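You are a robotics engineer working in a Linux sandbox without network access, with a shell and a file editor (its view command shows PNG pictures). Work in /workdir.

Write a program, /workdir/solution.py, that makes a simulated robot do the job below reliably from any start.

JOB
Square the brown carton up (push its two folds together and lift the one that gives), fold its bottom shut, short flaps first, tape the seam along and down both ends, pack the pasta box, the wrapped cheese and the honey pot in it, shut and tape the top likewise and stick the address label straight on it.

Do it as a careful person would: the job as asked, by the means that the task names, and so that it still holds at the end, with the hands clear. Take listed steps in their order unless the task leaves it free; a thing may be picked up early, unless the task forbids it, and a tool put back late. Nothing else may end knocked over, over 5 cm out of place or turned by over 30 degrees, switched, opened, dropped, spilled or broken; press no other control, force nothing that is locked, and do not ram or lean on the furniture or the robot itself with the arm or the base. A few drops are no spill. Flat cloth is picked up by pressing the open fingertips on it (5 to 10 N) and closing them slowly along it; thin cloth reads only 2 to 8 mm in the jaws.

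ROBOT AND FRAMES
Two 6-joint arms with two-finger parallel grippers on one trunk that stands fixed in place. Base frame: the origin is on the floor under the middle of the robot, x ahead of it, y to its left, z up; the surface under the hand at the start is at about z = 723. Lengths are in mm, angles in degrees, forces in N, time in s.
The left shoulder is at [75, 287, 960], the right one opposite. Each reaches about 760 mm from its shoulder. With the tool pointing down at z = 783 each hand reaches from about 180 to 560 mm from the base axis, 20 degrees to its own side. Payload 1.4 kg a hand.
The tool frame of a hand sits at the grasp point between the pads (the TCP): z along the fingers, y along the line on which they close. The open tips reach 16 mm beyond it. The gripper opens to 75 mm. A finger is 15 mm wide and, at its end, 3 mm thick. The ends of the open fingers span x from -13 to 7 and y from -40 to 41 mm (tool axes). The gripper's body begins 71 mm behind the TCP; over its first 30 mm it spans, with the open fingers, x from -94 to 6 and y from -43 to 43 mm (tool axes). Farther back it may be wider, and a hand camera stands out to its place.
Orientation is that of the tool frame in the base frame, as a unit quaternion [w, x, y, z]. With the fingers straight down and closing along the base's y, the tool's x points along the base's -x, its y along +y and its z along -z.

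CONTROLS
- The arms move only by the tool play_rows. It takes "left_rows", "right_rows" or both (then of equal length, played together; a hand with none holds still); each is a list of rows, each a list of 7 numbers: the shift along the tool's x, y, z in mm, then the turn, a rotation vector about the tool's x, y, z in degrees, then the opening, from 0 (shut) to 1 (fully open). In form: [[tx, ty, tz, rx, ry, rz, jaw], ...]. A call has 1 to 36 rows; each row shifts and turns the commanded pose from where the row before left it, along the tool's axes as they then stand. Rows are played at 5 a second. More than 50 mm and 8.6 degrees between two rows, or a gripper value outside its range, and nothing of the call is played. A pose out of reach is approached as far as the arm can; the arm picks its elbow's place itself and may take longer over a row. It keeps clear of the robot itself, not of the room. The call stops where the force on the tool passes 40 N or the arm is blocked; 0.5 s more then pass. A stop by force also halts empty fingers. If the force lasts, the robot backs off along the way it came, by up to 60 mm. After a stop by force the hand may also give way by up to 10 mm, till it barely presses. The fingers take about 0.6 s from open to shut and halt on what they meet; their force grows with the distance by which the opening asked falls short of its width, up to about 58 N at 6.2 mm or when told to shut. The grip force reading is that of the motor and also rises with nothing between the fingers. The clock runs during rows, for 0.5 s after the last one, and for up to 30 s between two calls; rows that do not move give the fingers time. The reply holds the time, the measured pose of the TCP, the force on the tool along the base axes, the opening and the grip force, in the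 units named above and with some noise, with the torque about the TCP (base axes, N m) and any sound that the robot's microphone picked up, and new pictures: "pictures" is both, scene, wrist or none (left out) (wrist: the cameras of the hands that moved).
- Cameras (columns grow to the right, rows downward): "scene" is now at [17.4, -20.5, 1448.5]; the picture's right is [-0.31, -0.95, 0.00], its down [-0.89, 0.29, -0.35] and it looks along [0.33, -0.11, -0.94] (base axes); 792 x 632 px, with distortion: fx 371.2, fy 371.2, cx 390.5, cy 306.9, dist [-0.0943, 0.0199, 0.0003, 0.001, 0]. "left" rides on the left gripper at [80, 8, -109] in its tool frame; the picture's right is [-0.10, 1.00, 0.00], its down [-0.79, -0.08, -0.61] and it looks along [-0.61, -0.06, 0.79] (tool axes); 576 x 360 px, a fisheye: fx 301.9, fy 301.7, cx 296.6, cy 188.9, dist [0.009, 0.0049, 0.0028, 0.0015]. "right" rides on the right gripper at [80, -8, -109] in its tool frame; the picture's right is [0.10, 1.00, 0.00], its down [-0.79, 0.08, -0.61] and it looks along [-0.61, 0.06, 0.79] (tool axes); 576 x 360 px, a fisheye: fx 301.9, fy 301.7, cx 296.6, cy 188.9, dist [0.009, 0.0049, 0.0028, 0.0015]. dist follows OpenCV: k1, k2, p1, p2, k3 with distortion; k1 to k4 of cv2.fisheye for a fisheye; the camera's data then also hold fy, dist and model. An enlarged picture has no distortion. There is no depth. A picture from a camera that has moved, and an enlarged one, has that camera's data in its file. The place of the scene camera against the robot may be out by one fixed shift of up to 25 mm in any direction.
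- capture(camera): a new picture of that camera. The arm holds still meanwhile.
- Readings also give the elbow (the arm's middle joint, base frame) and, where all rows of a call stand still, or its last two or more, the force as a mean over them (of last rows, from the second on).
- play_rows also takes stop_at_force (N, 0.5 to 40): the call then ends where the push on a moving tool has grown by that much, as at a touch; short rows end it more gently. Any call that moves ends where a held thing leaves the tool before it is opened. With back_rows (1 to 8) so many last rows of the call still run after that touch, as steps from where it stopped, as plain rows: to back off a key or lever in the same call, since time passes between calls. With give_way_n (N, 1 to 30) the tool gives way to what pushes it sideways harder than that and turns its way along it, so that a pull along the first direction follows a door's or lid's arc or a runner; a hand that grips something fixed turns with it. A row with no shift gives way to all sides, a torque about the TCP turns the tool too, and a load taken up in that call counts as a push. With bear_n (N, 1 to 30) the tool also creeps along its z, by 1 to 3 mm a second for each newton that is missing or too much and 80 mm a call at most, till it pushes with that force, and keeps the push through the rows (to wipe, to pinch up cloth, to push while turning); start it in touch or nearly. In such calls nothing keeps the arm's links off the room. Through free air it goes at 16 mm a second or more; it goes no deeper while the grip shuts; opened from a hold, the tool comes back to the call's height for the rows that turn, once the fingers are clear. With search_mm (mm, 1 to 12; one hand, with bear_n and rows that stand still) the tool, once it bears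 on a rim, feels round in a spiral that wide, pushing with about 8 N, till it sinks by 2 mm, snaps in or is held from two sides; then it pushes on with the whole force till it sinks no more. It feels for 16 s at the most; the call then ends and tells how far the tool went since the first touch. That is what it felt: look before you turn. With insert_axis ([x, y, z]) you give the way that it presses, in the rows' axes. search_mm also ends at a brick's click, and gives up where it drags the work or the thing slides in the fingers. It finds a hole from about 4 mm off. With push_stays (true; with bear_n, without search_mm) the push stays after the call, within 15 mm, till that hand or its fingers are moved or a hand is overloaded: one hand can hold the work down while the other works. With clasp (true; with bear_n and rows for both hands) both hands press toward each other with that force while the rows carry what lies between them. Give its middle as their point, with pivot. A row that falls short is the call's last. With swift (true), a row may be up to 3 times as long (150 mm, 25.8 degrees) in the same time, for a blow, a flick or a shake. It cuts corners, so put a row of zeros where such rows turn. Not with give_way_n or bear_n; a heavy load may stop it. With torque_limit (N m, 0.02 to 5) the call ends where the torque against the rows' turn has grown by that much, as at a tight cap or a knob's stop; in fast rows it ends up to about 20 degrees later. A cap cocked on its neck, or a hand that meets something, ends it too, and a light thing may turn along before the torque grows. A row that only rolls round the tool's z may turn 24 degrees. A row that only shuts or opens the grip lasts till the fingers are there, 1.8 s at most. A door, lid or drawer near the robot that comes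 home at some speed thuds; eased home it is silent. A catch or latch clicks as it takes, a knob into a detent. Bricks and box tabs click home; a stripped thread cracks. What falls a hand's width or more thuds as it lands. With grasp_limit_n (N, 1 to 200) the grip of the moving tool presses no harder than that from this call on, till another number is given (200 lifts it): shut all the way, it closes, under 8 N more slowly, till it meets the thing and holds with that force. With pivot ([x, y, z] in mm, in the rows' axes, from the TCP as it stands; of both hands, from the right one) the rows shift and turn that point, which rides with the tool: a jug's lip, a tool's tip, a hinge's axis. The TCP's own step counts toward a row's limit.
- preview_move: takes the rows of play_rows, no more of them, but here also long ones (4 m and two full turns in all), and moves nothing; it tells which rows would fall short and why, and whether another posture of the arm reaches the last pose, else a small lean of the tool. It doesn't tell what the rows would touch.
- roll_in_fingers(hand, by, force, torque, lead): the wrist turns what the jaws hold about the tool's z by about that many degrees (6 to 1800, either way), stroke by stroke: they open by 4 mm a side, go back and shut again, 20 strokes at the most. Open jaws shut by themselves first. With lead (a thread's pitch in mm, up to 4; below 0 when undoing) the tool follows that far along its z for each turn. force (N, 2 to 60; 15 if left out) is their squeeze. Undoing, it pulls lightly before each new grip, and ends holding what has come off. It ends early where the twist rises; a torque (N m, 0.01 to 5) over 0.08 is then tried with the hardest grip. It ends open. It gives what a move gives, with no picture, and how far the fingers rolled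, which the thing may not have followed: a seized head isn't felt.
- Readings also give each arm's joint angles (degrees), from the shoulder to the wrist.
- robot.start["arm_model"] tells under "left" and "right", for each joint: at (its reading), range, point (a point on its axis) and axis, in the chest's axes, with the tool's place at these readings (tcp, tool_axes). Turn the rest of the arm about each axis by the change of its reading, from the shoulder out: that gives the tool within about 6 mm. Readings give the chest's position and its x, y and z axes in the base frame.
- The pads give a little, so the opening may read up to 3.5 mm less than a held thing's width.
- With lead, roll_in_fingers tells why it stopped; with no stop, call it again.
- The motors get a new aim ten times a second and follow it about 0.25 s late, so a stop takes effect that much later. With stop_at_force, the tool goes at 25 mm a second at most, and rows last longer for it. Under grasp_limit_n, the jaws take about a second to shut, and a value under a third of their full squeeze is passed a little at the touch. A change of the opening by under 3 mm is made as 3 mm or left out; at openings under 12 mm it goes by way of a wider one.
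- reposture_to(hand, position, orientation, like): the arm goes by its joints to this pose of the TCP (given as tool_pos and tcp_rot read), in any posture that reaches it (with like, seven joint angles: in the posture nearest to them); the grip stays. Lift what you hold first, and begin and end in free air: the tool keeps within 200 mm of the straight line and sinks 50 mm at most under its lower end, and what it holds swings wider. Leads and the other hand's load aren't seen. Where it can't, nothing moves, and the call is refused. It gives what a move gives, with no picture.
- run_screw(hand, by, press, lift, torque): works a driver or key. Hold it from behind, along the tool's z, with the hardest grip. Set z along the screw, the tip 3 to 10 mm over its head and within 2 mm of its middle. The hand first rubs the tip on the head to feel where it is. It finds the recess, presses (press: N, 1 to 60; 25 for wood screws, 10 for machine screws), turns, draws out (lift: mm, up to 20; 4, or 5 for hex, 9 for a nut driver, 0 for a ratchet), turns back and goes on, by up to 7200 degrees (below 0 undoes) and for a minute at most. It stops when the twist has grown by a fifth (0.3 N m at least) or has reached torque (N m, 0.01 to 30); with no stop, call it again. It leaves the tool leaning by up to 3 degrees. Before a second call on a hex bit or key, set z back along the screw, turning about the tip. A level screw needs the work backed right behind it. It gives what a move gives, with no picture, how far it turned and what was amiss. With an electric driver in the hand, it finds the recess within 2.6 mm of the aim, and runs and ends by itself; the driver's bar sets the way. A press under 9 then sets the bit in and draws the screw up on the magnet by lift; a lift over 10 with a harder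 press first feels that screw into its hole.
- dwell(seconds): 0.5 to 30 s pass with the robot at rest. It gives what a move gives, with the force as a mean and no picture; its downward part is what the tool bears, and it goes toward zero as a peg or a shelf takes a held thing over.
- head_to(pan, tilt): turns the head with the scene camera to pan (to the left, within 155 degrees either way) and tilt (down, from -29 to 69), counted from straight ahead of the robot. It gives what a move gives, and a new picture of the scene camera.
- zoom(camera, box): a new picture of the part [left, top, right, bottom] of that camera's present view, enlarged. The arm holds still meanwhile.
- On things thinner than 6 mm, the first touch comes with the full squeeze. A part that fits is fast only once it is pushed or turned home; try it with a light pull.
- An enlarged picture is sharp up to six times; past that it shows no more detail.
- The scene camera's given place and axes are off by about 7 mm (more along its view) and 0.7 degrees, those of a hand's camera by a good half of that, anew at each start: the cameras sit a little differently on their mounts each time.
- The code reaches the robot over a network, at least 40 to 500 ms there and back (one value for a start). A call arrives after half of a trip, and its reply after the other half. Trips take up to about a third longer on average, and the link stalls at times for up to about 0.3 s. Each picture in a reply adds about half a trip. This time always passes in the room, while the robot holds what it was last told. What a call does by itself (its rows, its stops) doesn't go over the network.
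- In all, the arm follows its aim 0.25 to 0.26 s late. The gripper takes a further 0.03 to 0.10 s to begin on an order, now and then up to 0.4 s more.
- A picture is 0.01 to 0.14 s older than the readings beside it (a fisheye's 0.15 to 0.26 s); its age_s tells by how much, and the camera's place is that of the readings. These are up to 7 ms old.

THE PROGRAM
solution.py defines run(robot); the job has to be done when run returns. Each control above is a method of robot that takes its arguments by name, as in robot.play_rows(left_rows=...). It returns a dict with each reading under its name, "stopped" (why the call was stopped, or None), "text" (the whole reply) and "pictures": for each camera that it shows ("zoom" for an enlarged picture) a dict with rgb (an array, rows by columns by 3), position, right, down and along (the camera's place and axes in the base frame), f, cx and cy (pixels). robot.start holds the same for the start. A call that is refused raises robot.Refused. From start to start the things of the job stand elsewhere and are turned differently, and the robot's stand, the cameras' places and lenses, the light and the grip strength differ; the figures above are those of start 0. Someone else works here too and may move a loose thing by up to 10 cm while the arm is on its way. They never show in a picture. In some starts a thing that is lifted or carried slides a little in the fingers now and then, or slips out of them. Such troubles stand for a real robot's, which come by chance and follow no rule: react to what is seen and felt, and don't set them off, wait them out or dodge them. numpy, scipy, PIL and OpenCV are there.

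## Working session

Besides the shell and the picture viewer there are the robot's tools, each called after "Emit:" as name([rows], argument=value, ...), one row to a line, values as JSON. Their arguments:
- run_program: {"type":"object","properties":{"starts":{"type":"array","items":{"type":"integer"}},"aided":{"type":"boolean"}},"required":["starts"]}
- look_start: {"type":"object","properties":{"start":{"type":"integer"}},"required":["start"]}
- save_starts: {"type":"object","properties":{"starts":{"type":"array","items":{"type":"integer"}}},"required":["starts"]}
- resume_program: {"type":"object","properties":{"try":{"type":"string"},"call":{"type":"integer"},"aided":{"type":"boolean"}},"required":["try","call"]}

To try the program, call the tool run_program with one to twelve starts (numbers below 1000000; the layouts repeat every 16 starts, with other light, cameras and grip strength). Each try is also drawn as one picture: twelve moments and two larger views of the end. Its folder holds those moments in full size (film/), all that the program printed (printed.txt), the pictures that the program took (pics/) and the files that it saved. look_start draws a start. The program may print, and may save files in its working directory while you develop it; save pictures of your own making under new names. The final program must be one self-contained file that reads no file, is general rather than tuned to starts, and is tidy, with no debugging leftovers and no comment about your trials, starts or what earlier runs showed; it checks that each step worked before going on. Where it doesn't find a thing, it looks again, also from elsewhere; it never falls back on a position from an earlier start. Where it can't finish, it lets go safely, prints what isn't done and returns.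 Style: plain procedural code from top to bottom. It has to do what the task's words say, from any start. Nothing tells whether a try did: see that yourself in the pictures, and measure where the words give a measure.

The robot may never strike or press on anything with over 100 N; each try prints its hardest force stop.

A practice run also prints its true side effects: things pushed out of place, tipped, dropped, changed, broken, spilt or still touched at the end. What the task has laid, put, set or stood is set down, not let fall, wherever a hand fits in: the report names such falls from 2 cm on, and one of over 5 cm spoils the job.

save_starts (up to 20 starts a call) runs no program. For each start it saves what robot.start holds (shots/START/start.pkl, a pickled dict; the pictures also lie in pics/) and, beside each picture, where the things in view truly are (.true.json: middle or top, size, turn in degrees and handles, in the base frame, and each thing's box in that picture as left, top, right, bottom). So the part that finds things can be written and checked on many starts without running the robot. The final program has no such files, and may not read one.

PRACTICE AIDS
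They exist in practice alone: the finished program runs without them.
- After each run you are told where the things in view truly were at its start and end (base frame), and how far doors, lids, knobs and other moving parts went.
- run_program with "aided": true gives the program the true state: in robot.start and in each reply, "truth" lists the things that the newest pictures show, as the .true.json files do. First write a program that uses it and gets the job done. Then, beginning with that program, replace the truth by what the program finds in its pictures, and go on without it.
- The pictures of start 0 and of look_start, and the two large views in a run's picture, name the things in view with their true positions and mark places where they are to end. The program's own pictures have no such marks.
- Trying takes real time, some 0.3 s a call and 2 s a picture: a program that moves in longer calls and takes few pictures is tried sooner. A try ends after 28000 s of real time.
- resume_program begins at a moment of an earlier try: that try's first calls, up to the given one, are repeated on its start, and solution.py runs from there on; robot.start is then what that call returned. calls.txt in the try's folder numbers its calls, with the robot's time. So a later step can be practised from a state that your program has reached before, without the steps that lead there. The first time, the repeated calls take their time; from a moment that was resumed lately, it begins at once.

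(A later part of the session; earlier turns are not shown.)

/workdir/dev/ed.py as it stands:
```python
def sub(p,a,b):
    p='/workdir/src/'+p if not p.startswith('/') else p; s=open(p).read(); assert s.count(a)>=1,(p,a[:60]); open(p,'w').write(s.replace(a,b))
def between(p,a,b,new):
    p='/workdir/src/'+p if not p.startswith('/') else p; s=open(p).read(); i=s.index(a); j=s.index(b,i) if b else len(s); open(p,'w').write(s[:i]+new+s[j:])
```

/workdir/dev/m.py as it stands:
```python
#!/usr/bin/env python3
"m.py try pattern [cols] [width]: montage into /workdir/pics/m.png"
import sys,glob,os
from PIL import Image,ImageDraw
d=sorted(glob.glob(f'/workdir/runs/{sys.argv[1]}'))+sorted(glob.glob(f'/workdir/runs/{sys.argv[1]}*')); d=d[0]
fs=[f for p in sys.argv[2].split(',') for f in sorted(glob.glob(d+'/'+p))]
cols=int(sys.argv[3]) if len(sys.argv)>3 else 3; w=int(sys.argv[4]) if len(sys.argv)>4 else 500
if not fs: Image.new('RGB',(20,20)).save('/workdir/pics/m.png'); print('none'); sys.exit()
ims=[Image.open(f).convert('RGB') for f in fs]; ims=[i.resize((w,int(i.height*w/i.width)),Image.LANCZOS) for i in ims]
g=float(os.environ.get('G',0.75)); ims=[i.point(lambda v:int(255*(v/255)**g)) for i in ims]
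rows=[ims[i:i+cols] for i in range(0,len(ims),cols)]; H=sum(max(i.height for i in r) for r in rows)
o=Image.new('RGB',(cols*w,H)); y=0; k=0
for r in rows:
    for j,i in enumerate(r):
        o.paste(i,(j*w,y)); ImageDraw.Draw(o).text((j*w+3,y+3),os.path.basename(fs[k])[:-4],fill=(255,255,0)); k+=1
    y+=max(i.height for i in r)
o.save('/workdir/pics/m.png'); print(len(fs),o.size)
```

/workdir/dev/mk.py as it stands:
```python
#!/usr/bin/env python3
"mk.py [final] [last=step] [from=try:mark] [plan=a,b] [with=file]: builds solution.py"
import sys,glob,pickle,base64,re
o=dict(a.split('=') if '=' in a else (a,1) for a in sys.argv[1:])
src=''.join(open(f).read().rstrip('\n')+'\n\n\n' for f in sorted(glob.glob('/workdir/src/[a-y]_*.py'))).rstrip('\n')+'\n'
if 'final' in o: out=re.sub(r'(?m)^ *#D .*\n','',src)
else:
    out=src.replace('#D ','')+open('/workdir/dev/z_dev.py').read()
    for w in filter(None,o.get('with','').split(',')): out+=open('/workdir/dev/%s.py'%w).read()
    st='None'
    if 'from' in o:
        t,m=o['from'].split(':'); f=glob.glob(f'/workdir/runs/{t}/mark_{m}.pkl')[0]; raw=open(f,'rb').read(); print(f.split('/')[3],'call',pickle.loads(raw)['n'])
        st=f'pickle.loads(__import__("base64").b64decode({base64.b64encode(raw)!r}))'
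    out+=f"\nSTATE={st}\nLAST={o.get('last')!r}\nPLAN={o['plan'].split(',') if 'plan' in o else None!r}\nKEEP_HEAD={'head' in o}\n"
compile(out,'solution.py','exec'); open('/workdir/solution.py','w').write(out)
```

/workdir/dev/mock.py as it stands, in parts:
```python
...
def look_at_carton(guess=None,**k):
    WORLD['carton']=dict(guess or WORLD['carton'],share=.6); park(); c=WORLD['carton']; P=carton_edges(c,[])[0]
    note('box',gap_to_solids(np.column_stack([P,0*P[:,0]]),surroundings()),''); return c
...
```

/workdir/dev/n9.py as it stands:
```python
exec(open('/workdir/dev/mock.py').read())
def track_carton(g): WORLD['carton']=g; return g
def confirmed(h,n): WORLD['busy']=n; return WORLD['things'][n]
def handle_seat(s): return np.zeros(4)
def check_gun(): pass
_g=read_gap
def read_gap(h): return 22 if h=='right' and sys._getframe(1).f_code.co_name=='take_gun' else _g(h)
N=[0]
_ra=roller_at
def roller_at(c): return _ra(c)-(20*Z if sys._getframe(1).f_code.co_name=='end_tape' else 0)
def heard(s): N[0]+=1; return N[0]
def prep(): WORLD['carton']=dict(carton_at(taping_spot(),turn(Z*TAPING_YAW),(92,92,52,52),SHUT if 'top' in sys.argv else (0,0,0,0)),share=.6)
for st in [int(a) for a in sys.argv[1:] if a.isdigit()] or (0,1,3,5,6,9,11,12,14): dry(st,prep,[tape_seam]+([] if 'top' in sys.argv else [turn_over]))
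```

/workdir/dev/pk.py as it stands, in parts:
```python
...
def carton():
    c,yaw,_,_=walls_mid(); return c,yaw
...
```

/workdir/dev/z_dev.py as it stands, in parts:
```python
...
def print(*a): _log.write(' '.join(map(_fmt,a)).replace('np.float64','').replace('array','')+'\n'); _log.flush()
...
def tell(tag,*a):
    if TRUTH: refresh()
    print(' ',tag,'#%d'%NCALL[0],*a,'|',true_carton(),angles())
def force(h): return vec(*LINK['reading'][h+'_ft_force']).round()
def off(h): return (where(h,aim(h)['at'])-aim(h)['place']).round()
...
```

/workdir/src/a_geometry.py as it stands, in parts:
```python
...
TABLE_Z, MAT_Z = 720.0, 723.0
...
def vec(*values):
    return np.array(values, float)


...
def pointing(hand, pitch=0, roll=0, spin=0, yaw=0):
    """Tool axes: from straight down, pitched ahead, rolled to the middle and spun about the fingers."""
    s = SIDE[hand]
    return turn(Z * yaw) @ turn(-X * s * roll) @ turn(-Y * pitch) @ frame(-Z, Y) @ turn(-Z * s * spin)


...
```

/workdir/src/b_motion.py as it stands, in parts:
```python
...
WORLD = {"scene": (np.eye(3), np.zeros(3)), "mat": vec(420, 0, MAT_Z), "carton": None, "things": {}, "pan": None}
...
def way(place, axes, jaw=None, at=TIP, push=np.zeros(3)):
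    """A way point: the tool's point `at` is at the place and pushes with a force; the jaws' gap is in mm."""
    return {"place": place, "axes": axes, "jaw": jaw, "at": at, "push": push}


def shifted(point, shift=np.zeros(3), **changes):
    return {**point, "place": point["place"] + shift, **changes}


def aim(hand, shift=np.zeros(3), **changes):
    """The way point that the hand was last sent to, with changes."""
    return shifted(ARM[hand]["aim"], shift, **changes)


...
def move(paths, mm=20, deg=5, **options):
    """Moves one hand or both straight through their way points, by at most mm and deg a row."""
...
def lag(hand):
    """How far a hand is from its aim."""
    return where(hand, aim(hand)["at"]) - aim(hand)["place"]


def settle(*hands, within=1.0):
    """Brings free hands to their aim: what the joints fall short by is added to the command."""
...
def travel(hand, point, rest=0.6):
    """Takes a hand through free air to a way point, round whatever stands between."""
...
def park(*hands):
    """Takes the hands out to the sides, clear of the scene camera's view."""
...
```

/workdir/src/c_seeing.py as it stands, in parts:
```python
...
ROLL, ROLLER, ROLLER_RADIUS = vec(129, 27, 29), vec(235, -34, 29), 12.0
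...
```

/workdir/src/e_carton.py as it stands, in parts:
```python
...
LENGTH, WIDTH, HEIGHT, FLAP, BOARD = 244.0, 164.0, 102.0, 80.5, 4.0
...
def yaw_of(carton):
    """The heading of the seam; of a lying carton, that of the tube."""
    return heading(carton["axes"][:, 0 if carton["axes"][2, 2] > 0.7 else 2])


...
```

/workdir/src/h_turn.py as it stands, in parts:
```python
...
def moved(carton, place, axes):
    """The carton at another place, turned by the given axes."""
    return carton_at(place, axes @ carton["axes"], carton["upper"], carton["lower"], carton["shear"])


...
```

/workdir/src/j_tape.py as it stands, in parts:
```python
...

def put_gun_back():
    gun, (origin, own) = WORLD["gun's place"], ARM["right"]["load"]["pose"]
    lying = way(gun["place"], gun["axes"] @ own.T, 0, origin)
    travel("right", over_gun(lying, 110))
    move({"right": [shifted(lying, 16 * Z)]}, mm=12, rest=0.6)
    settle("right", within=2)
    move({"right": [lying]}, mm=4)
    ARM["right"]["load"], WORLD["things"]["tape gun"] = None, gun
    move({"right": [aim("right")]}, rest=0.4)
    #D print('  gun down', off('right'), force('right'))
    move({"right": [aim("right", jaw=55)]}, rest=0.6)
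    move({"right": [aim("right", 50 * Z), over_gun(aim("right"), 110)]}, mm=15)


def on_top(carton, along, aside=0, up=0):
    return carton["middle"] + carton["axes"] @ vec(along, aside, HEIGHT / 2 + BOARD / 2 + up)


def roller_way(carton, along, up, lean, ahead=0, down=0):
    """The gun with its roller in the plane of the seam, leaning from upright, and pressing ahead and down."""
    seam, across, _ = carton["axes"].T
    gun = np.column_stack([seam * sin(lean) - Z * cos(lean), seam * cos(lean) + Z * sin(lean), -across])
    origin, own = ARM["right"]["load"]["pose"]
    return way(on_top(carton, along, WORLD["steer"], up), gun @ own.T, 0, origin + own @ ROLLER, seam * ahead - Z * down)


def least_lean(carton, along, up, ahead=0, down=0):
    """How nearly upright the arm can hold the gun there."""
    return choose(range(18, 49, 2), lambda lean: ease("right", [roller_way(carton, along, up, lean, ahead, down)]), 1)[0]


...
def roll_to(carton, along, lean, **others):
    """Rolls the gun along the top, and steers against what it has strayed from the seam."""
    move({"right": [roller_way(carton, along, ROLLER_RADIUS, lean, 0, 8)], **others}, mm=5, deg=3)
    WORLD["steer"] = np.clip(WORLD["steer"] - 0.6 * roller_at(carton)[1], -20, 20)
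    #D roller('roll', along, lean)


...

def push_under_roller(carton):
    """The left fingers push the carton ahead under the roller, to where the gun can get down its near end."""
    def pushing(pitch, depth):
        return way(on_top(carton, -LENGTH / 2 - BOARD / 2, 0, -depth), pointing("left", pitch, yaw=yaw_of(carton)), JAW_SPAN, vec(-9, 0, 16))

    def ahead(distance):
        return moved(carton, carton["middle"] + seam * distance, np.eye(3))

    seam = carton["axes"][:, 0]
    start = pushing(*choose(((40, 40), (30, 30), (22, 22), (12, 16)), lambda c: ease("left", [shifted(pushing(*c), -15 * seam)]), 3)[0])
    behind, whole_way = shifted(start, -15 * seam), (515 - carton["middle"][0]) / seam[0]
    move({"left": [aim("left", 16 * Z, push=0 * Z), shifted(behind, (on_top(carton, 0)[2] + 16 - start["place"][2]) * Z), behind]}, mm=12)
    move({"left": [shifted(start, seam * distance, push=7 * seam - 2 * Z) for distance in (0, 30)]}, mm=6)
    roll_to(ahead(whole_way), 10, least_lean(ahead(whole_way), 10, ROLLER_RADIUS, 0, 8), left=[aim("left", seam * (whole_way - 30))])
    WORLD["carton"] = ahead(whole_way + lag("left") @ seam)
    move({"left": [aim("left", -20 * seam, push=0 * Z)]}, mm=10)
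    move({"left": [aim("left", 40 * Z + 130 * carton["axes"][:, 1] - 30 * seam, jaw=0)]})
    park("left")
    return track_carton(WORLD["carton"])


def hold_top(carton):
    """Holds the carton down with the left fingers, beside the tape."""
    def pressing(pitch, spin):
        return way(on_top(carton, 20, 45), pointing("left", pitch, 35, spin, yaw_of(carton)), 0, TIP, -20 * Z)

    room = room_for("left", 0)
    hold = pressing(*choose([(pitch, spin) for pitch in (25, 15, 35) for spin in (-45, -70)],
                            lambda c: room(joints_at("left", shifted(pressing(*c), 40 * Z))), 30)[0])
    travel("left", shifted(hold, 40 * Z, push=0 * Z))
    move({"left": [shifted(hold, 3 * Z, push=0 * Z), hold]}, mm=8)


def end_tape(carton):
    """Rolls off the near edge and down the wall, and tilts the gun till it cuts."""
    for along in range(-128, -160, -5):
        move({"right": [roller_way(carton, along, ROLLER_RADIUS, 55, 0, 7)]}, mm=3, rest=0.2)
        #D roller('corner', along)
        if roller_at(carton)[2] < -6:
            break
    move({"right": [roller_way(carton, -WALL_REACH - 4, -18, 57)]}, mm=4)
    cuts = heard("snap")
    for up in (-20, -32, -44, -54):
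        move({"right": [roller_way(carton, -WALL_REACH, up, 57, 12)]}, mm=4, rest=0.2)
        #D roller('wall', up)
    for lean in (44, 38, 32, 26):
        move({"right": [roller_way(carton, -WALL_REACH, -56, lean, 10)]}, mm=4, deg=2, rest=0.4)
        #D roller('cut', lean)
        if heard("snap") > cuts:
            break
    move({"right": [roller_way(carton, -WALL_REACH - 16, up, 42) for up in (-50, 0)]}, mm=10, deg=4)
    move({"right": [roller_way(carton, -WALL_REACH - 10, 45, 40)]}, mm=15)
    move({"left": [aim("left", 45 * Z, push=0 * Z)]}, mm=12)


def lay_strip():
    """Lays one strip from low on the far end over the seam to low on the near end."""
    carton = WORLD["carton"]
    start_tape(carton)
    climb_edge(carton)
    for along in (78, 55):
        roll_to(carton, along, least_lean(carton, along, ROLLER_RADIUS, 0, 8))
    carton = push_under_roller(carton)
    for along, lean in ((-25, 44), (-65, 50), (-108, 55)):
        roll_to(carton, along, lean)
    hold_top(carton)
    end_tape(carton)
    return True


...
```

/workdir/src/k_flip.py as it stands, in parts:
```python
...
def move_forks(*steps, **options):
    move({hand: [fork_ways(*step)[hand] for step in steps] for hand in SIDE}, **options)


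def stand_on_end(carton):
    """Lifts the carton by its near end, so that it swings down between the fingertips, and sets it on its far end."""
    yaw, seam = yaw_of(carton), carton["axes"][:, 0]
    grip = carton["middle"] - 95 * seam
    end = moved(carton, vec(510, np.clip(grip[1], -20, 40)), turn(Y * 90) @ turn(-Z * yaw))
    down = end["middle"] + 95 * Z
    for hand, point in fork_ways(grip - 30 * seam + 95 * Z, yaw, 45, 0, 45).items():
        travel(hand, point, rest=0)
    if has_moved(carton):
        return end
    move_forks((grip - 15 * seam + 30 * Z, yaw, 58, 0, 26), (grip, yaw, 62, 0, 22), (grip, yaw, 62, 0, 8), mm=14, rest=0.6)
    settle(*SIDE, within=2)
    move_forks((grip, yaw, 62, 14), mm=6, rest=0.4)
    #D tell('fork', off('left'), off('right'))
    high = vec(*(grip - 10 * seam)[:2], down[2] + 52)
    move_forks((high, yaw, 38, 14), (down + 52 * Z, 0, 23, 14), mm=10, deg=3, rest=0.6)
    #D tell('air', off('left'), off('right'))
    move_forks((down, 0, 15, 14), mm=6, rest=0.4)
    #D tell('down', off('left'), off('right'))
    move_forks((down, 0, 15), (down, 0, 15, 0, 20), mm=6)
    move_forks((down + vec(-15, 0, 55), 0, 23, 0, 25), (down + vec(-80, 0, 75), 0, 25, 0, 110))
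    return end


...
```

```bash
cd /workdir && python - <<'E'
exec(open('dev/ed.py').read())
between('src/j_tape.py','def push_under_roller','def hold_top','''def push_under_roller(carton):
    """The left fingertips push the carton ahead under the roller, to where the gun can get down its near end."""
    seam, across, _ = carton["axes"].T
    depth = min(75, on_top(carton, 0)[2] - MAT_Z - 55)
    start = way(on_top(carton, -LENGTH / 2 - BOARD / 2, 0, -depth), pointing("left", 30, 0, -90, yaw_of(carton)), 0)
    move({"left": [aim("left", 16 * Z, push=0 * Z), aim("left", 22 * Z - 45 * seam, push=0 * Z)]}, mm=12)
    travel("left", shifted(start, -16 * seam))
    roll_to(carton, 30, least_lean(carton, 30, ROLLER_RADIUS, 0, 8))
    settle("left", within=2)
    move({"left": [start, shifted(start, push=5 * seam)]}, mm=6)
    shift = seam * (515 - carton["middle"][0]) / seam[0]
    ahead = moved(carton, carton["middle"] + shift, np.eye(3))
    roll_to(ahead, 0, least_lean(ahead, 0, ROLLER_RADIUS, 0, 8), left=[aim("left", shift, push=8 * seam - Z)])
    WORLD["carton"] = moved(carton, ahead["middle"] + seam * (seam @ lag("left")), np.eye(3))
    #D print('  pushed', off('left'), force('left'))
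    move({"left": [aim("left", -20 * seam, push=0 * Z), aim("left", 60 * Z + 130 * across - 40 * seam, push=0 * Z)]}, mm=15)
    park("left")
    return track_carton(WORLD["carton"])


''')
sub('src/j_tape.py','''    for along in range(-128, -160, -5):
        move({"right": [roller_way(carton, along, ROLLER_RADIUS, 55, 0, 7)]}, mm=3, rest=0.2)''','''    for along in range(-122, -160, -5):
        move({"right": [roller_way(carton, along, ROLLER_RADIUS, 55, 0, 4)]}, mm=3, rest=0.2)''')
sub('src/j_tape.py','((-25, 44), (-65, 50), (-108, 55))','((-30, 44), (-70, 50), (-112, 55))')
between('src/k_flip.py','    high = vec(*(grip - 10','    move_forks((down, 0, 15), (down','''    arc = [down + vec(reach - 131, 0, np.sqrt(255 ** 2 - reach ** 2) - 219) for reach in (15, 50, 80, 105, 131)]
    move_forks((arc[0] + 18 * Z, yaw, 45, 12), (arc[0] + 18 * Z, 0, 12, 12), mm=10, deg=3, rest=0.6)
    #D tell('air', off('left'), off('right'))
    move_forks(*[(place, 0, 15, 12) for place in arc], mm=7, rest=0.4)
    #D tell('down', off('left'), off('right'))
''')
sub('src/k_flip.py','move_forks((grip, yaw, 62, 14), mm=6','move_forks((grip, yaw, 62, 12), mm=6')
sub('src/j_tape.py','''    put_gun_back()
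    look_at_carton(flaps=(1, 1, 15, 15))''','''    put_gun_back()
    look_at_carton(flaps=0)''')
E
python dev/n9.py d; python dev/n9.py d top
```

```text
0 tape_seam:spare -8 take_gunr [ 305. -437.  746.] [-35.  18. 150. -14.  74. -31.]; tape_seam:room -2 travelr [ 870. -458.  425.] [ 516. -463.  859.   28.];
1 tape_seam:spare 2 start_taper [536.  20. 904.] [18. 50. 34. 86. 24. 99.]; tape_seam:room 0 travelr [ 895. -432.  425.] [ 563. -418.  859.   28.]; tape_seam:box -0 ;
3
5 tape_seam:spare 1 start_taper [536.  70. 904.] [ 23.  54.  27.  80.  24. 108.]; tape_seam:room -0 travelr [ 895. -408.  425.] [ 564. -396.  859.   28.];
6 tape_seam:spare 1 start_taper [536.  70. 904.] [ 23.  54.  27.  80.  24. 108.]; tape_seam:room -2 travelr [ 895. -408.  425.] [ 566. -372.  859.   28.];
9 tape_seam:room 1 take_gunr [ 945. -302.  425.] [ 661. -270.  779.   28.];
11 tape_seam:spare 1 start_taper [536.  70. 904.] [ 23.  54.  27.  80.  24. 108.]; tape_seam:room 3 travelr [ 895. -358.  425.] [ 560. -265.  859.   28.]; tape_seam:box -2 ;
12
14 tape_seam:spare 1 start_taper [536.  70. 904.] [ 23.  54.  27.  80.  24. 108.]; tape_seam:room -2 travelr [ 895. -408.  425.] [ 566. -363.  859.   28.];
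0 tape_seam:spare -8 take_gunr [ 305. -437.  746.] [-35.  18. 150. -14.  74. -31.]; tape_seam:room -2 travelr [ 870. -458.  425.] [ 516. -463.  859.   28.];
1 tape_seam:spare 3 travelr [549.  24. 859.] [17. 58. 29. 70. 27. 90.]; tape_seam:room 0 travelr [ 895. -432.  425.] [ 563. -418.  859.   28.]; tape_seam:box -5 ;
3 tape_seam:spare 1 travelr [568.  74. 859.] [22. 60. 27. 59. 29. 98.];
5 tape_seam:room -0 travelr [ 895. -408.  425.] [ 564. -396.  859.   28.];
6 tape_seam:room -2 travelr [ 895. -408.  425.] [ 567. -370.  862.   28.];
9 tape_seam:spare 1 travelr [568.  74. 859.] [22. 60. 27. 59. 29. 98.]; tape_seam:room 1 take_gunr [ 945. -302.  425.] [ 661. -270.  779.   28.];
11 tape_seam:room 3 travelr [ 895. -358.  425.] [ 560. -265.  859.   28.]; tape_seam:box 2 ;
12 tape_seam:spare 1 travelr [568.  74. 859.] [22. 60. 27. 59. 29. 98.];
14 tape_seam:room -2 travelr [ 895. -408.  425.] [ 566. -363.  859.   28.];Traceback (most recent call last):
  File "<stdin>", line 2, in <module>
  File "<string>", line 4, in between
FileNotFoundError: [Errno 2] No such file or directory: '/workdir/src/src/j_tape.py'
```

```bash
cd /workdir && cat dev/ed.py && python - <<'E'
exec(open('dev/ed.py').read())
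between('j_tape.py','def push_under_roller','def hold_top','''def push_under_roller(carton):
    """The left fingertips push the carton ahead under the roller, to where the gun can get down its near end."""
    seam, across, _ = carton["axes"].T
    depth = min(75, on_top(carton, 0)[2] - MAT_Z - 55)
    start = way(on_top(carton, -LENGTH / 2 - BOARD / 2, 0, -depth), pointing("left", 30, 0, -90, yaw_of(carton)), 0)
    move({"left": [aim("left", 16 * Z, push=0 * Z), aim("left", 22 * Z - 45 * seam, push=0 * Z)]}, mm=12)
    travel("left", shifted(start, -16 * seam))
    roll_to(carton, 30, least_lean(carton, 30, ROLLER_RADIUS, 0, 8))
    settle("left", within=2)
    move({"left": [start, shifted(start, push=5 * seam)]}, mm=6)
    shift = seam * (515 - carton["middle"][0]) / seam[0]
    ahead = moved(carton, carton["middle"] + shift, np.eye(3))
    roll_to(ahead, 0, least_lean(ahead, 0, ROLLER_RADIUS, 0, 8), left=[aim("left", shift, push=8 * seam - Z)])
    WORLD["carton"] = moved(carton, ahead["middle"] + seam * (seam @ lag("left")), np.eye(3))
    #D print('  pushed', off('left'), force('left'))
    move({"left": [aim("left", -20 * seam, push=0 * Z), aim("left", 60 * Z + 130 * across - 40 * seam, push=0 * Z)]}, mm=15)
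    park("left")
    return track_carton(WORLD["carton"])


''')
sub('j_tape.py','''    for along in range(-128, -160, -5):
        move({"right": [roller_way(carton, along, ROLLER_RADIUS, 55, 0, 7)]}, mm=3, rest=0.2)''','''    for along in range(-122, -160, -5):
        move({"right": [roller_way(carton, along, ROLLER_RADIUS, 55, 0, 4)]}, mm=3, rest=0.2)''')
sub('j_tape.py','((-25, 44), (-65, 50), (-108, 55))','((-30, 44), (-70, 50), (-112, 55))')
between('k_flip.py','    high = vec(*(grip - 10','    move_forks((down, 0, 15), (down','''    arc = [down + vec(reach - 131, 0, np.sqrt(255 ** 2 - reach ** 2) - 219) for reach in (15, 50, 80, 105, 131)]
    move_forks((arc[0] + 18 * Z, yaw, 45, 12), (arc[0] + 18 * Z, 0, 12, 12), mm=10, deg=3, rest=0.6)
    #D tell('air', off('left'), off('right'))
    move_forks(*[(place, 0, 15, 12) for place in arc], mm=7, rest=0.4)
    #D tell('down', off('left'), off('right'))
''')
sub('k_flip.py','move_forks((grip, yaw, 62, 14), mm=6','move_forks((grip, yaw, 62, 12), mm=6')
sub('j_tape.py','''    put_gun_back()
    look_at_carton(flaps=(1, 1, 15, 15))''','''    put_gun_back()
    look_at_carton(flaps=0)''')
E
python dev/n9.py d | sed 's/tape_seam:room[^;]*;//'; python dev/n9.py d top | sed 's/tape_seam:room[^;]*;//'
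```

```text
def sub(p,a,b):
    p='/workdir/src/'+p if not p.startswith('/') else p; s=open(p).read(); assert s.count(a)>=1,(p,a[:60]); open(p,'w').write(s.replace(a,b))
def between(p,a,b,new):
    p='/workdir/src/'+p if not p.startswith('/') else p; s=open(p).read(); i=s.index(a); j=s.index(b,i) if b else len(s); open(p,'w').write(s[:i]+new+s[j:])
0 tape_seam:spare -8 take_gunr [ 305. -437.  746.] [-35.  18. 150. -14.  74. -31.]; 
1 tape_seam:spare 2 start_taper [536.  20. 904.] [18. 50. 34. 86. 24. 99.];  tape_seam:box -0 ;
3
5 tape_seam:spare 1 start_taper [536.  70. 904.] [ 23.  54.  27.  80.  24. 108.]; 
6 tape_seam:spare 1 start_taper [536.  70. 904.] [ 23.  54.  27.  80.  24. 108.]; 
9 
11 tape_seam:spare 1 start_taper [536.  70. 904.] [ 23.  54.  27.  80.  24. 108.];  tape_seam:box -2 ;
12
14 tape_seam:spare 1 start_taper [536.  70. 904.] [ 23.  54.  27.  80.  24. 108.]; 
0 tape_seam:spare -8 take_gunr [ 305. -437.  746.] [-35.  18. 150. -14.  74. -31.]; 
1 tape_seam:spare 3 travelr [549.  24. 859.] [17. 58. 29. 70. 27. 90.];  tape_seam:box -5 ;
3 tape_seam:spare 1 travelr [568.  74. 859.] [22. 60. 27. 59. 29. 98.];
5 
6 
9 tape_seam:spare 1 travelr [568.  74. 859.] [22. 60. 27. 59. 29. 98.]; 
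11  tape_seam:box 2 ;
12 tape_seam:spare 1 travelr [568.  74. 859.] [22. 60. 27. 59. 29. 98.];
14 
```

```bash
cd /workdir && python dev/mk.py from=078_start12:fold_bottom last=fold_top
```

```text
078_start12 call 166
```

Emit:
resume_program(try="078_start12", call=166, aided=true)

```text
start 12: the program ran to its end; ended at 918 s after 254 calls; force stops 0; side effects: none; picture: runs/086_start12/film.png
truly, at the start (base frame, mm): brown carton middle [450.0, 67.0, 725.0], turned -87.0 degrees; pasta box middle [507.0, 426.0, 750.0], turned 89.0 degrees; brown carton inside top [406.0, 65.0, 806.0], turned -87.0 degrees; wrapped cheese middle [390.0, 324.0, 740.0], turned -136.0 degrees; honey pot middle [480.0, -476.0, 751.0], turned -87.0 degrees; address label middle [664.0, 313.0, 795.0], turned -95.0 degrees; brown carton left bottom flap middle [361.0, 102.0, 731.0], turned to 0.0 degrees (shut 90.0, open 0.0); brown carton left wall middle [448.0, 107.0, 731.0], turned to 2.0 degrees (shut 90.0, open 0.0); brown carton front bottom flap middle [359.0, 62.0, 725.0], turned to 0.0 degrees (shut 90.0, open 0.0); brown carton back bottom flap middle [368.0, -97.0, 734.0], turned to 0.0 degrees (shut 90.0, open 0.0); brown carton left top flap middle [535.0, 112.0, 731.0], turned to 0.0 degrees (shut 90.0, open 0.0); brown carton back wall middle [459.0, -92.0, 734.0], turned to 178.0 degrees (shut 90.0, open 0.0); brown carton front top flap middle [541.0, 72.0, 725.0], turned to 0.0 degrees (shut 90.0, open 0.0); brown carton back top flap middle [550.0, -88.0, 734.0], turned to 0.0 degrees (shut 90.0, open 0.0); label feeder middle [689.0, 310.0, 757.0], turned -95.0 degrees; red tape gun middle [489.0, -322.0, 749.0], turned 0.0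 degrees
truly, at the end (base frame, mm): brown carton middle [401.0, 101.0, 775.0], turned 17.0 degrees; pasta box middle [461.0, -23.0, 759.0], turned 17.0 degrees; brown carton inside top [425.0, 23.0, 731.0], turned 17.0 degrees; wrapped cheese middle [420.0, 43.0, 750.0], turned -163.0 degrees; honey pot middle [480.0, -476.0, 751.0], turned -87.0 degrees; address label middle [664.0, 313.0, 795.0], turned -95.0 degrees; red tape gun middle [501.0, -323.0, 749.0], turned -1.0 degrees; carton leaflet middle [837.0, -281.0, 853.0], turned -92.0 degrees; brown carton back top flap middle [456.0, -73.0, 862.0], turned to -27.7 degrees (shut 90.0, open 0.0); brown carton back wall middle [451.0, -55.0, 775.0], turned to 91.0 degrees (shut 90.0, open 0.0); brown carton front top flap middle [396.0, 120.0, 862.0], turned to -27.9 degrees (shut 90.0, open 0.0)
truly, parts that move: brown carton left bottom flap turns from 90 (shut) to 0 (open) degrees: 0 at the start, 0 to 98.1 on the way, 90 at the end; brown carton left wall turns from 90 (shut) to 0 (open) degrees: 2 at the start, 2 to 89 on the way, 89 at the end; brown carton front bottom flap turns from 90 (shut) to 0 (open) degrees: 0 at the start, 0 to 90.7 on the way, 90.3 at the end; brown carton back bottom flap turns from 90 (shut) to 0 (open) degrees: 0 at the start, 0 to 90.9 on the way, 90.3 at the end; brown carton left top flap turns from 90 (shut) to 0 (open) degrees: 0 at the start, -1.1 to 1.1 on the way, -1.1 at the end; brown carton back wall turns from 90 (shut) to 0 (open) degrees: 178 at the start, 91 to 178 on the way, 91 at the end; brown carton front top flap turns from 90 (shut) to 0 (open) degrees: 0 at the start, -50.6 to 2.3 on the way, -27.9 at the end; brown carton back top flap turns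 from 90 (shut) to 0 (open) degrees: 0 at the start, -50.7 to 6.9 on the way, -27.7 at the end
```

```bash
cd /workdir && cut -c1-170 runs/086_start12/log.txt | grep -v inhand
```

```text
  saw tape gu 1 [ 396. -341.] 0 err [ 1. -2.] -0 0.85 0.92 118
  saw tape gu 0 [ 397. -343.] 1 err [ 2. -4.] 1 0.67 0.71 79
     shift [ 1.3 -1.4  0. ]
  carton #183 [430.  23. 854.] yaw 22 sh 2 [97. 97. 57. 52.] 0.66 0.66 | [430.  23. 854.] yaw 22 wall 88 B 98 99 54 54 T -0 0 -0 3
  hold #187 [-2.  2. -7.] 43.9 | [429.  24. 854.] yaw 22 wall 88 B 98 99 91 91 T -0 0 1 2
  track 0.73 80 [-0.6  0.3  0. ] -0.2 | [429.  24. 854.] 22 [429.  24. 854.] yaw 22
  wall #199 11 -33.0 28 read [125.   3. -33.] true [137.  14. -32.] rip 0 0 | [430.  24. 854.] yaw 22 88 B 98 99 91 91 T -0 0 0 2
  wall #201 11 -25.7 28 read [122.   4. -26.] true [135.  13. -26.] rip 0 0 | [429.  23. 854.] yaw 22 89 B 98 100 91 91 T -0 0 0 2
  wall #203 11 -18.5 28 read [122.   3. -21.] true [135.  13. -21.] rip 0 0 | [430.  23. 854.] yaw 22 89 B 98 100 91 91 T -0 0 0 2
  wall #205 11 -11.2 30 read [116.   3. -22.] true [136.  13. -20.] rip 0 0 | [429.  23. 854.] yaw 22 89 B 98 100 91 91 T -0 0 0 2
  wall #207 11 -4.0 30 read [115.   4. -11.] true [134.  15. -10.] rip 0 0 | [429.  23. 854.] yaw 22 89 B 98 100 91 91 T -0 0 0 2
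  wall #216 14 -33.0 28 read [117.   3. -39.] true [139.  13. -38.] rip 0 0 | [430.  23. 854.] yaw 22 89 B 98 100 91 91 T -0 0 0 2
  wall #218 14 -25.7 28 read [112.   3. -31.] true [136.  12. -30.] rip 0 0 | [429.  23. 854.] yaw 22 89 B 98 100 91 91 T -0 0 0 2
  wall #220 14 -18.5 28 read [110.   3. -24.] true [134.  11. -23.] rip 1 0 | [430.  23. 854.] yaw 22 89 B 98 100 91 91 T -0 0 0 2
  wall #222 14 -11.2 30 read [108.   3. -23.] true [134.  12. -22.] rip 1 0 | [429.  23. 855.] yaw 22 89 B 98 100 91 91 T -0 0 0 2
  wall #224 14 -4.0 30 read [108.   4. -12.] true [132.  13. -10.] rip 2 0 | [429.  23. 855.] yaw 22 89 B 98 100 91 91 T -0 0 0 2
  edge #226 14 read [109.   1.  16.] true [113.  12.  11.] rip 3 0 | [430.  23. 854.] yaw 22 89 B 98 100 91 91 T -0 0 0 2
  roll #229 78 22 read [98. -5. 11.] true [103.   8.  10.] rip 3 0 | [430.  23. 854.] yaw 22 89 B 98 103 91 91 T -0 0 0 2
  roll #231 55 18 read [80. -2. 11.] true [85. 10. 10.] rip 4 0 | [430.  23. 854.] yaw 22 89 B 98 103 91 91 T -0 0 0 2
  roll #235 30 18 read [48.  1. 11.] true [52. 12. 10.] rip 5 0 | [430.  23. 854.] yaw 22 89 B 98 103 91 91 T -0 0 0 2
  roll #240 0 24 read [107.   0.  11.] true [40. 11.  9.] rip 7 0 | [494.  50. 854.] yaw 22 89 B 98 103 91 91 T -0 0 1 2
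  pushed [4. 4. 2.] [-12.   5.   1.]
  track 0.51 186 [-2.1 -3.5  0. ] 0.0 | [518.  57. 854.] 22 [516.  59. 854.] yaw 22
  roll #245 -30 44 read [-28.   3.   8.] true [-20.  13.  10.] rip 8 0 | [516.  59. 854.] yaw 22 89 B 98 103 91 91 T -0 0 2 0
  roll #247 -70 50 read [-67.  -1.   7.] true [-60.   7.   9.] rip 9 0 | [516.  59. 854.] yaw 22 89 B 98 103 91 91 T -0 0 2 0
  roll #249 -112 55 read [-111.   -2.    6.] true [-105.    6.    9.] rip 10 0 | [516.  59. 854.] yaw 22 89 B 98 103 91 91 T -0 0 2 0
  corner #253 -122 read [-120.   -1.    8.] true [-115.   14.    9.] rip 10 0 | [520.  51. 854.] yaw 22 89 B 98 103 91 91 T -0 0 -5 7
  corner #255 -127 read [-126.   -2.    8.] true [-120.   15.    8.] rip 10 0 | [520.  51. 854.] yaw 22 89 B 98 102 91 91 T -0 0 -5 7
  corner #257 -132 read [-146.   -3.  -14.] true [-142.   14.  -15.] rip 10 0 | [520.  50. 854.] yaw 22 89 B 98 102 91 91 T -0 0 -5 7
  wall #260 -20 read [-129.   -6.  -18.] true [-136.   15.  -27.] rip 10 0 | [520.  50. 854.] yaw 22 89 B 98 102 91 91 T -0 0 -5 7
  wall #262 -32 read [-129.   -5.  -25.] true [-136.   17.  -34.] rip 10 0 | [520.  50. 854.] yaw 22 89 B 98 102 91 91 T -0 0 -5 7
  wall #264 -44 read [-129.   -4.  -36.] true [-136.   20.  -46.] rip 10 0 | [520.  50. 854.] yaw 22 89 B 98 102 91 91 T -0 0 -5 7
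  wall #266 -54 read [-129.   -3.  -46.] true [-136.   20.  -55.] rip 10 0 | [520.  50. 854.] yaw 22 89 B 98 102 91 91 T -0 0 -5 7
  cut #268 44 read [-120.   -1.  -42.] true [-137.   21.  -56.] rip 10 0 | [520.  50. 854.] yaw 22 89 B 98 102 91 91 T -0 0 -5 7
  TEXT 269 heard: snap
  cut #270 38 read [-121.    2.  -42.] true [-138.   21.  -53.] rip 10 1 | [520.  50. 854.] yaw 22 89 B 98 102 91 91 T -0 0 -5 7
  gun down [11. -2.  0.] [ 2. -1.  8.]
  carton #284 [515.  60. 854.] yaw 22 sh 1 [92. 92. 90. 90.] 0.42 0.42 | [512.  62. 854.] yaw 23 wall 89 B 98 101 91 91 T -0 0 2 1
MARK tape_bottom 285 t 627
  still 0.42 165 [ 0.3 -0.3  0. ]
  fork #294 [  6. -10.   8.] [-1.  1.  2.] | [516.  58. 855.] yaw 23 wall 89 B 98 101 91 91 T -0 0 0 1
  air #296 [14. -2. -2.] [4. 8. 7.] | [410.  23. 904.] yaw -24 wall 89 B 98 100 91 91 T -0 0 0 1
  down #298 [ 9. -7. -0.] [6. 5. 8.] | [513.  21. 850.] yaw 63 wall 89 B 98 100 91 91 T 1 0 0 1
  carton #303 [514.  15. 849.] yaw 1 sh 1 [92. 92. 90. 90.] 0.61 0.61 | [513.  19. 846.] yaw -90 wall 89 B 97 100 91 91 T 1 0 0 1
  tumble ('left', (30.0), 60, 15) 9
  still 0.63 123 [ 0.1 -0.9 -0.1]
  pinch #311 3.1 [3. 2. 4.] | [528.  14. 856.] yaw 0 wall 89 B 97 100 91 91 T 1 -0 0 1
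  carried #314 3.1 [1. 1. 1.] | [432.  26. 795.] yaw 18 wall 89 B 97 99 91 91 T 1 -6 0 1
  carton #319 [425.  21. 776.] yaw 17 sh -1 [-2. -0. -1. -1.] 0.87 0.87 | [425.  22. 776.] yaw 18 wall 89 B 96 99 91 91 T 1 -1 0 1
MARK turn_over 320 t 718
  still 0.74 85 [-0.4  0.2  0. ]
  spread #326 [ 0. -5. -3.] [-8.  7. -0.] | [426.  24. 776.] yaw 17 wall 89 B 96 99 91 91 T 1 -1 -50 -49
  carton #331 [426.  23. 776.] yaw 17 sh -1 [ -2.  -0. -27. -30.] 0.88 0.88 | [426.  24. 776.] yaw 17 wall 89 B 96 98 91 91 T 1 -1 -28 -28
  saw pasta b 1 [511. 426.] -92 err [ 4. -0.] -1 0.77 0.90 111
  grasp pasta box 88.5 12 0 24.6
  saw pasta b 0 [508. 428.] -91 err [1. 2.] -0 0.92 0.51 77
     shift [-2.9  2.5  0. ]
  grip #342 51.2 [-0.  0.  0.] 13.2 | [426.  24. 776.] yaw 17 wall 89 B 96 98 91 91 T 1 -1 -28 -28
  track 0.87 125 [-0.1  0.   0. ] 0.0 | [426.  23. 776.] 17 [426.  24. 776.] yaw 17
  low #354 [-3.  1. -2.] [-8.  5.  2.] 51.2 ('true', ([ 22., -25., -10.]), 0, 11) | [426.  24. 776.] yaw 17 wall 89 B 95 90 90 90 T 1 -1 -28 -28
  carton #358 [426.  23. 776.] yaw 17 sh -1 [ -2.  -0. -27. -31.] 0.87 0.87 | [426.  24. 776.] yaw 17 wall 89 B 95 90 90 90 T 1 -1 -28 -28
  inside pasta box [ 18.7 -26.8 -43. ] 0.9 0.73 0.85 112 ('true', ([ 18., -26., -16.]), 1, 3)
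  pushed #364 [ 1. -4.  1.] ('true', ([ 20., -54., -16.]), 0, 3) | [426.  23. 776.] yaw 17 wall 89 B 95 90 90 90 T 1 -1 -28 -28
  saw wrapped 1 [393. 322.] 44 err [ 3. -2.] -0 0.56 0.70 82
  grasp wrapped cheese 43.8 10 0 50.7
  saw wrapped 0 [391. 324.] 44 err [ 1. -0.] 0 0.63 0.74 82
     shift [-2.3  2.1  0. ]
  grip #378 49.9 [-0.  0. -2.] 5.7 | [426.  23. 776.] yaw 17 wall 89 B 95 90 90 90 T 1 -1 -28 -28
  track 0.85 125 [ 0.2 -0.6  0. ] -0.1 | [426.  22. 776.] 16 [426.  23. 776.] yaw 17
  low #388 [-0.  1. -1.] [-8.  4.  2.] 49.9 ('true', ([  0.,  21., -24.]), 0, 1) | [426.  23. 776.] yaw 17 wall 89 B 90 90 90 90 T 1 -1 -28 -28
  carton #392 [427.  22. 776.] yaw 16 sh -1 [ -2.  -1. -27. -30.] 0.85 0.85 | [426.  23. 776.] yaw 17 wall 89 B 90 90 90 90 T -1 -1 -28 -28
  inside wrapped cheese [ -0.9  20.  -43. ] 0.1 0.65 0.85 82 ('true', ([  0.,  21., -26.]), 0, 0)
  saw honey p 1 [ 480. -479.] 0 err [-0. -3.] 0 0.63 0.70 52
  grasp honey pot 0 46 0 35.1
  saw honey p 0 [ 485. -477.] 0 err [ 5. -1.] 0 0.53 -0.00 37
     shift [4.9 1.9 0. ]
  saw honey p 1 [ 480. -479.] 0 err [-0. -3.] 0 0.62 0.70 52
  grasp honey pot 0 46 0 35.1
  saw honey p 0 [ 485. -478.] 0 err [ 5. -2.] 0 0.50 -0.02 37
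     shift [4.9 0.6 0. ]
  saw honey p 1 [ 480. -479.] 0 err [-0. -3.] 0 0.63 0.70 52
  grasp honey pot 0 46 0 35.1
  saw honey p 0 [ 485. -477.] 0 err [ 5. -1.] 0 0.49 -0.02 37
     shift [5.1 1.7 0. ]
  saw honey p 1 [ 480. -479.] 0 err [-0. -3.] 0 0.65 0.71 52
  grasp honey pot 0 46 0 35.1
  saw honey p 0 [ 484. -477.] 0 err [ 4. -1.] 0 0.51 -0.01 37
     shift [4.7 1.9 0. ]
FAILED pack 417 the honey pot does not get into the carton
  fail #418 | [426.  23. 776.] yaw 17 wall 89 B 90 90 90 90 T -1 -1 -28 -28
```

```bash
cd /workdir && grep inhand runs/086_start12/log.txt | cut -c1-170; cd runs/086_start12; ls s*.jpg | tr '\n' ' '; cd ../..; python dev/m.py 086_start12 "s[23][809][3479]_*.jpg" 3 520; sed -n 140,300p src/c_seeing.py
```

```text
  inhand [-0.8 -1.4 -5.5 -0.6] 0.88 76 21.8 ('true', ([ 34.8,   2.6, -23.2]), ([-81.4,  18.3,  46.9]))
  inhand [-0.8 -1.4 -5.8 -0.8] 0.87 76 21.8 ('true', ([ 34.8,   2.6, -23.2]), ([-81.4,  18.3,  46.9]))
  inhand [-1.1 -1.1 -7.8 -4.8] 0.84 76 21.8 ('true', ([ 36.1,   2.2, -22.6]), ([-81.1,  17.3,  47.4]))
  inhand [-0.9 -1.2 -6.3 -1.1] 0.57 76 21.8 ('true', ([ 31.5,   1.3, -19.9]), ([-82.1,  15.3,  45.5]))
  inhand [-0.8 -1.1 -5.7 -2.6] 0.84 76 21.8 ('true', ([ 28.9,  -0.3, -19.3]), ([-81.9,  17. ,  45.3]))
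s170_tapegun.jpg s175_inhand.jpg s177_inhand.jpg s180_inhand.jpg s183_carton.jpg s191_inhand.jpg s209_inhand.jpg s284_carton.jpg s303_carton.jpg s319_carton.jpg s331_carton.jpg s335_pastabox.jpg s358_carton.jpg s360_in.jpg s370_wrappedcheese.jpg s392_carton.jpg s394_in.jpg s398_honeypot.jpg s404_honeypot.jpg s410_honeypot.jpg s416_honeypot.jpg s419_fail.jpg 4 (1560, 828)


def direction_of(normals):
    return np.round(heading(normals.T) / 22.5).astype(int) % 8


def pixel_values(picture, layers, layer, points):
    """The values of the given layers at the points' pixels; NaN outside the picture."""
    pixels = project(picture, points) + 0.5
    inside = ((pixels > 0) & (pixels < picture["size"])).all(-1)
    pixels = (pixels * inside[..., None]).astype(int)
    return np.where(inside, layers[layer, pixels[..., 1], pixels[..., 0]], np.nan)


def mean_seen(values, unseen):
    return np.nan_to_num(values, nan=unseen).mean(-1)


def colour_contrast(picture, colour, inside, outside):
    """How far, from 0 to 1, the points inside have more of a colour than those outside."""
    layer = (picture["light"] @ colour)[None]
    more = pixel_values(picture, layer, 0, inside) - pixel_values(picture, layer, 0, outside)
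    return mean_seen(np.clip(more, -0.5, 1), 0)


def search(picture, model, middle, reach, yaws, step, paint=None, count=4):
    """The places and turns, within `reach` of the middle, at which a model suits the picture best.

    model(x, y, yaw) gives edges as for fit, and paint(x, y, yaw) what colour_contrast takes.
    """
    xs, ys = (np.arange(-(r // step), r // step + 1) * step for r in np.broadcast_to(reach, 2))
    shifts = np.array([(x, y, 0) for x in xs for y in ys], float)[:, None]
    maps = edge_maps(picture, int(step * picture["focal"][0] / norm(vec(*middle[:2], MAT_Z) - picture["eye"])) + 1)
    scores = []
    for yaw in yaws:
        points, tangents, solids = model(*middle[:2], yaw)
        seen = in_view({**picture, "robot": picture["robot"][:0], "centre": picture["centre"] + 5e3,
                        "size": picture["size"] + 1e4}, points, solids)
        points, tangents = points[seen], tangents[seen]
        direction = direction_of(normals_in(picture, points, tangents)[1])
        scores.append(mean_seen(pixel_values(picture, maps, direction, points + shifts), 0.1))
        if paint:
            colour, inside, outside = paint(*middle[:2], yaw)
            scores[-1] += 0.4 * colour_contrast(picture, colour, inside + shifts, outside + shifts)
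    scores, spots = np.array(scores), []
    for _ in range(count):
        k, i = np.unravel_index(scores.argmax(), scores.shape)
        spots.append(vec(*(middle[:2] + shifts[i, 0, :2]), yaws[k]))
        scores[np.ix_(np.abs(np.array(yaws) - yaws[k]) < 12, norm(shifts[:, 0] - shifts[i, 0]) < 3.5 * step)] = -9
    return spots


# ---------------------------------------------------------------- shapes

def lines(ends, spacing=9):
    """Points and tangents spread along lines."""
    points, tangents = [], []
    for a, b in np.array(ends, float):
        count = max(1, round(norm(b - a) / spacing))
        points += [a + (b - a) * (k + 0.5) / count for k in range(count)]
        tangents += [unit(b - a)] * count
    return np.array(points), np.array(tangents)


def rectangle(a, b, z, x=0):
    corners = [(x - a, -b, z), (x + a, -b, z), (x + a, b, z), (x - a, b, z)]
    return list(zip(corners, corners[1:] + corners[:1]))


def circle(x, y, z, radius, count=24):
    corners = [(x + radius * cos(a), y + radius * sin(a), z) for a in np.arange(count) * 360 / count]
    return list(zip(corners, corners[1:] + corners[:1]))


def post(x, y, low, high, radius):
    """Solids that together come close to an upright cylinder."""
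    return [(vec(x, y, (low + high) / 2), turn(Z * a), vec(0.96 * radius, 0.28 * radius, (high - low) / 2)) for a in range(0, 180, 30)]


def cuboid(a, b, height):
    return rectangle(a, b, 0) + rectangle(a, b, height) + [((x, y, 0), (x, y, height)) for x in (-a, a) for y in (-b, b)]


def shape(edges, solids, colour, inside, outside, spacing=9):
    return {"edges": lines(edges, spacing), "solids": solids, "colour": vec(*colour),
            "inside": np.array(inside, float), "outside": np.array(outside, float)}


def ring(a, b, z, x=0, y=0):
    """Twelve points round a rectangle."""
    return [(x + a * i, y + b * j, z) for i in (-1, -0.33, 0.33, 1) for j in (-1, -0.33, 0.33, 1) if max(abs(i), abs(j)) == 1]


def flat_carton_edges():
    edges = [((-50, -202, 10), (50, -202, 10)), ((-50, 202, 5), (50, 202, 5))]
    for s in (-1, 1):
        edges += [((s * 133.3, -197, 13), (s * 133.3, 37, 13)), ((s * 129.3, 44, 12), (s * 129.3, 198, 7.5)),
                  ((s * 53, -198, 13), (s * 130, -198, 13)), ((s * 50, 199, 7), (s * 126, 199, 7)),
                  ((s * 55, 37, 13), (s * 130, 37, 13)), ((s * 52, 43, 12), (s * 126, 43, 12))]
    return edges


ROLL, ROLLER, ROLLER_RADIUS = vec(129, 27, 29), vec(235, -34, 29), 12.0
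SHAPES = {
    "mat": shape(rectangle(175, 225, 0), [], (-4, 4, 0), ring(165, 215, 0), ring(185, 235, 0), 10),
    "flat carton": shape(flat_carton_edges(), [block((-137, -208, -2), (137, 208, 5))], (4, -4, 0),
                         ring(120, 190, 12), ring(145, 215, 0), 10),
    "pasta box": shape(cuboid(55, 26, 60), [block((-55, -26, 0), (55, 26, 60))], (-1.3, 0, 1.3),
                       ring(44, 17, 60), ring(85, 65, 30), 6),
    "wrapped cheese": shape(rectangle(33, 18, 40) + rectangle(48.5, 23.5, 38.5), [block((-47, -22, 0), (47, 22, 38))],
                            (1.7, -1.7, 0), ring(24, 13, 40), ring(42, 21.5, 40), 6),
    "honey pot": shape(circle(0, 0, 63, 25) + circle(0, 0, 53, 25) + circle(0, 0, 2, 25), post(0, 0, 0, 63, 25),
                       (1, 1, -2), ring(13, 13, 63)[::2] + ring(13, 13, 25)[::2], ring(55, 55, 30), 6),
    "tape gun": shape(circle(*ROLL[:2], 56, 37.5) + circle(*ROLL[:2], 56, 54) + circle(*ROLL[:2], 59, 14.5, 10)
                      + circle(*ROLLER[:2], 56, ROLLER_RADIUS, 10)
                      + [((-58, y, z), (60, y, z)) for y, z in ((-10, 43), (9.3, 15))],
                      [block((-61, -9, 16), (65, 9, 42)), block((200, -44, 3), (246, -5, 54))] + post(*ROLL[:2], 0, 55, 54),
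                      (2.5, -2.5, 0), ring(19, 19, 55, *ROLL[:2])[::2] + ring(50, 4, 44)[::2],
                      ring(50, 50, 55, *ROLL[:2])[::2] + ring(70, 45, 29)[::2]),
    "label": shape(rectangle(57, 38, 75) + rectangle(59, 60, 74, 26)[:3],
                   [block((-33, -60, 0), (85, 60, 73)), block((-57, -38, 72), (-30, 38, 74))], (0.4, 0.4, 0.4), ring(36, 34, 75, 17), ring(45, 50, 75, 27), 7),
}


def placed(name, place, axes):
    """The edge points, tangents and solids of a thing at a pose."""
    points, tangents = SHAPES[name]["edges"]
    solids = [(place + axes @ middle, axes @ own, half) for middle, own, half in SHAPES[name]["solids"]]
    return place + points @ axes.T, tangents @ axes.T, solids


def painted(name, place, axes):
    return SHAPES[name]["colour"], *(place + SHAPES[name][part] @ axes.T for part in ("inside", "outside"))


def likeness(thing):
    return thing["share"] * min(1, thing["count"] / 30) + 0.5 * thing["colour"]


def locate(picture, name, middle, reach, yaws, step=5, floor=TABLE_Z, behind=()):
    """Looks for a thing that stands near the middle; gives its place, its turn and how well it fits."""
    def pose(x, y, yaw):
        return vec(x, y, floor), turn(Z * yaw)

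    def model(*values):
        points, tangents, solids = placed(name, *pose(*values))
        return points, tangents, solids + list(behind)

    found = []
    for spot in search(picture, lambda *v: placed(name, *pose(*v)), middle, reach, yaws, step, lambda *v: painted(name, *pose(*v))):
        result = fit(picture, lambda v: model(*v), spot, vec(step, step, 4 if len(yaws) > 1 else 0.5), 40)
        place, axes = pose(*result["values"])
        found.append({"place": place, "axes": axes, "yaw": result["values"][2], "solids": placed(name, place, axes)[2],
                      "share": result["share"], "count": result["count"],
                      "colour": float(colour_contrast(picture, *painted(name, place, axes)))})
    return max(found, key=likeness)
```

```bash
cd /workdir && python dev/m.py 086_start12 "s[23][809][48]_*.jpg" 3 560
```

```text
3 (1680, 446)
```

View /workdir/pics/m.png

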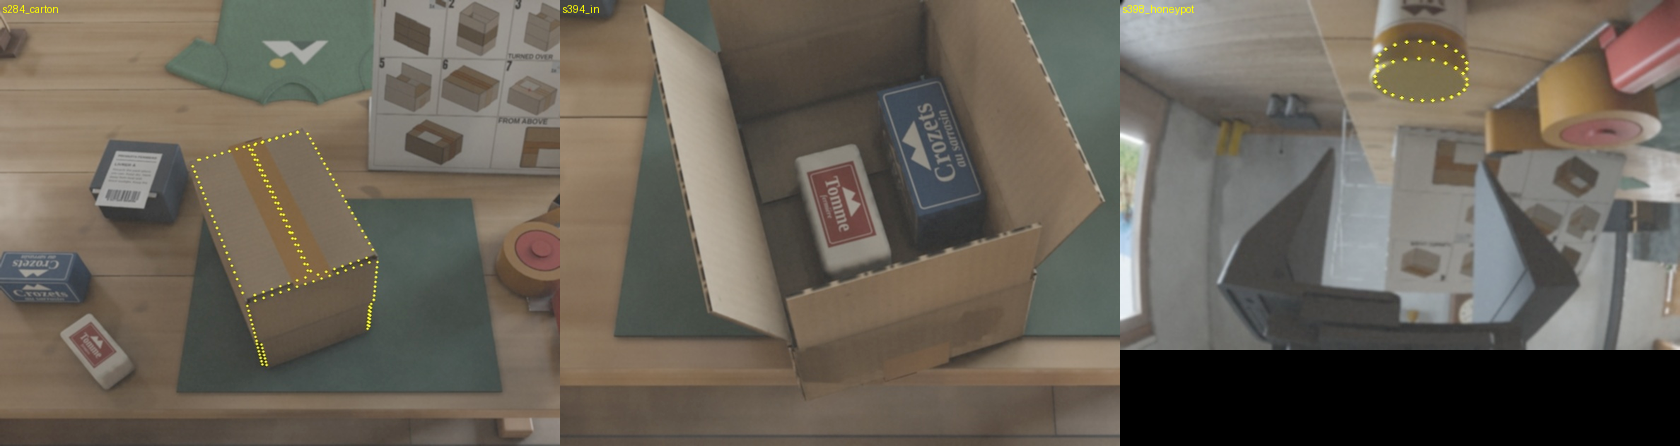

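```bash
cd /workdir && python dev/m.py 086_start12 "s*_inhand.jpg" 3 576
```

```text
5 (1728, 720)
```

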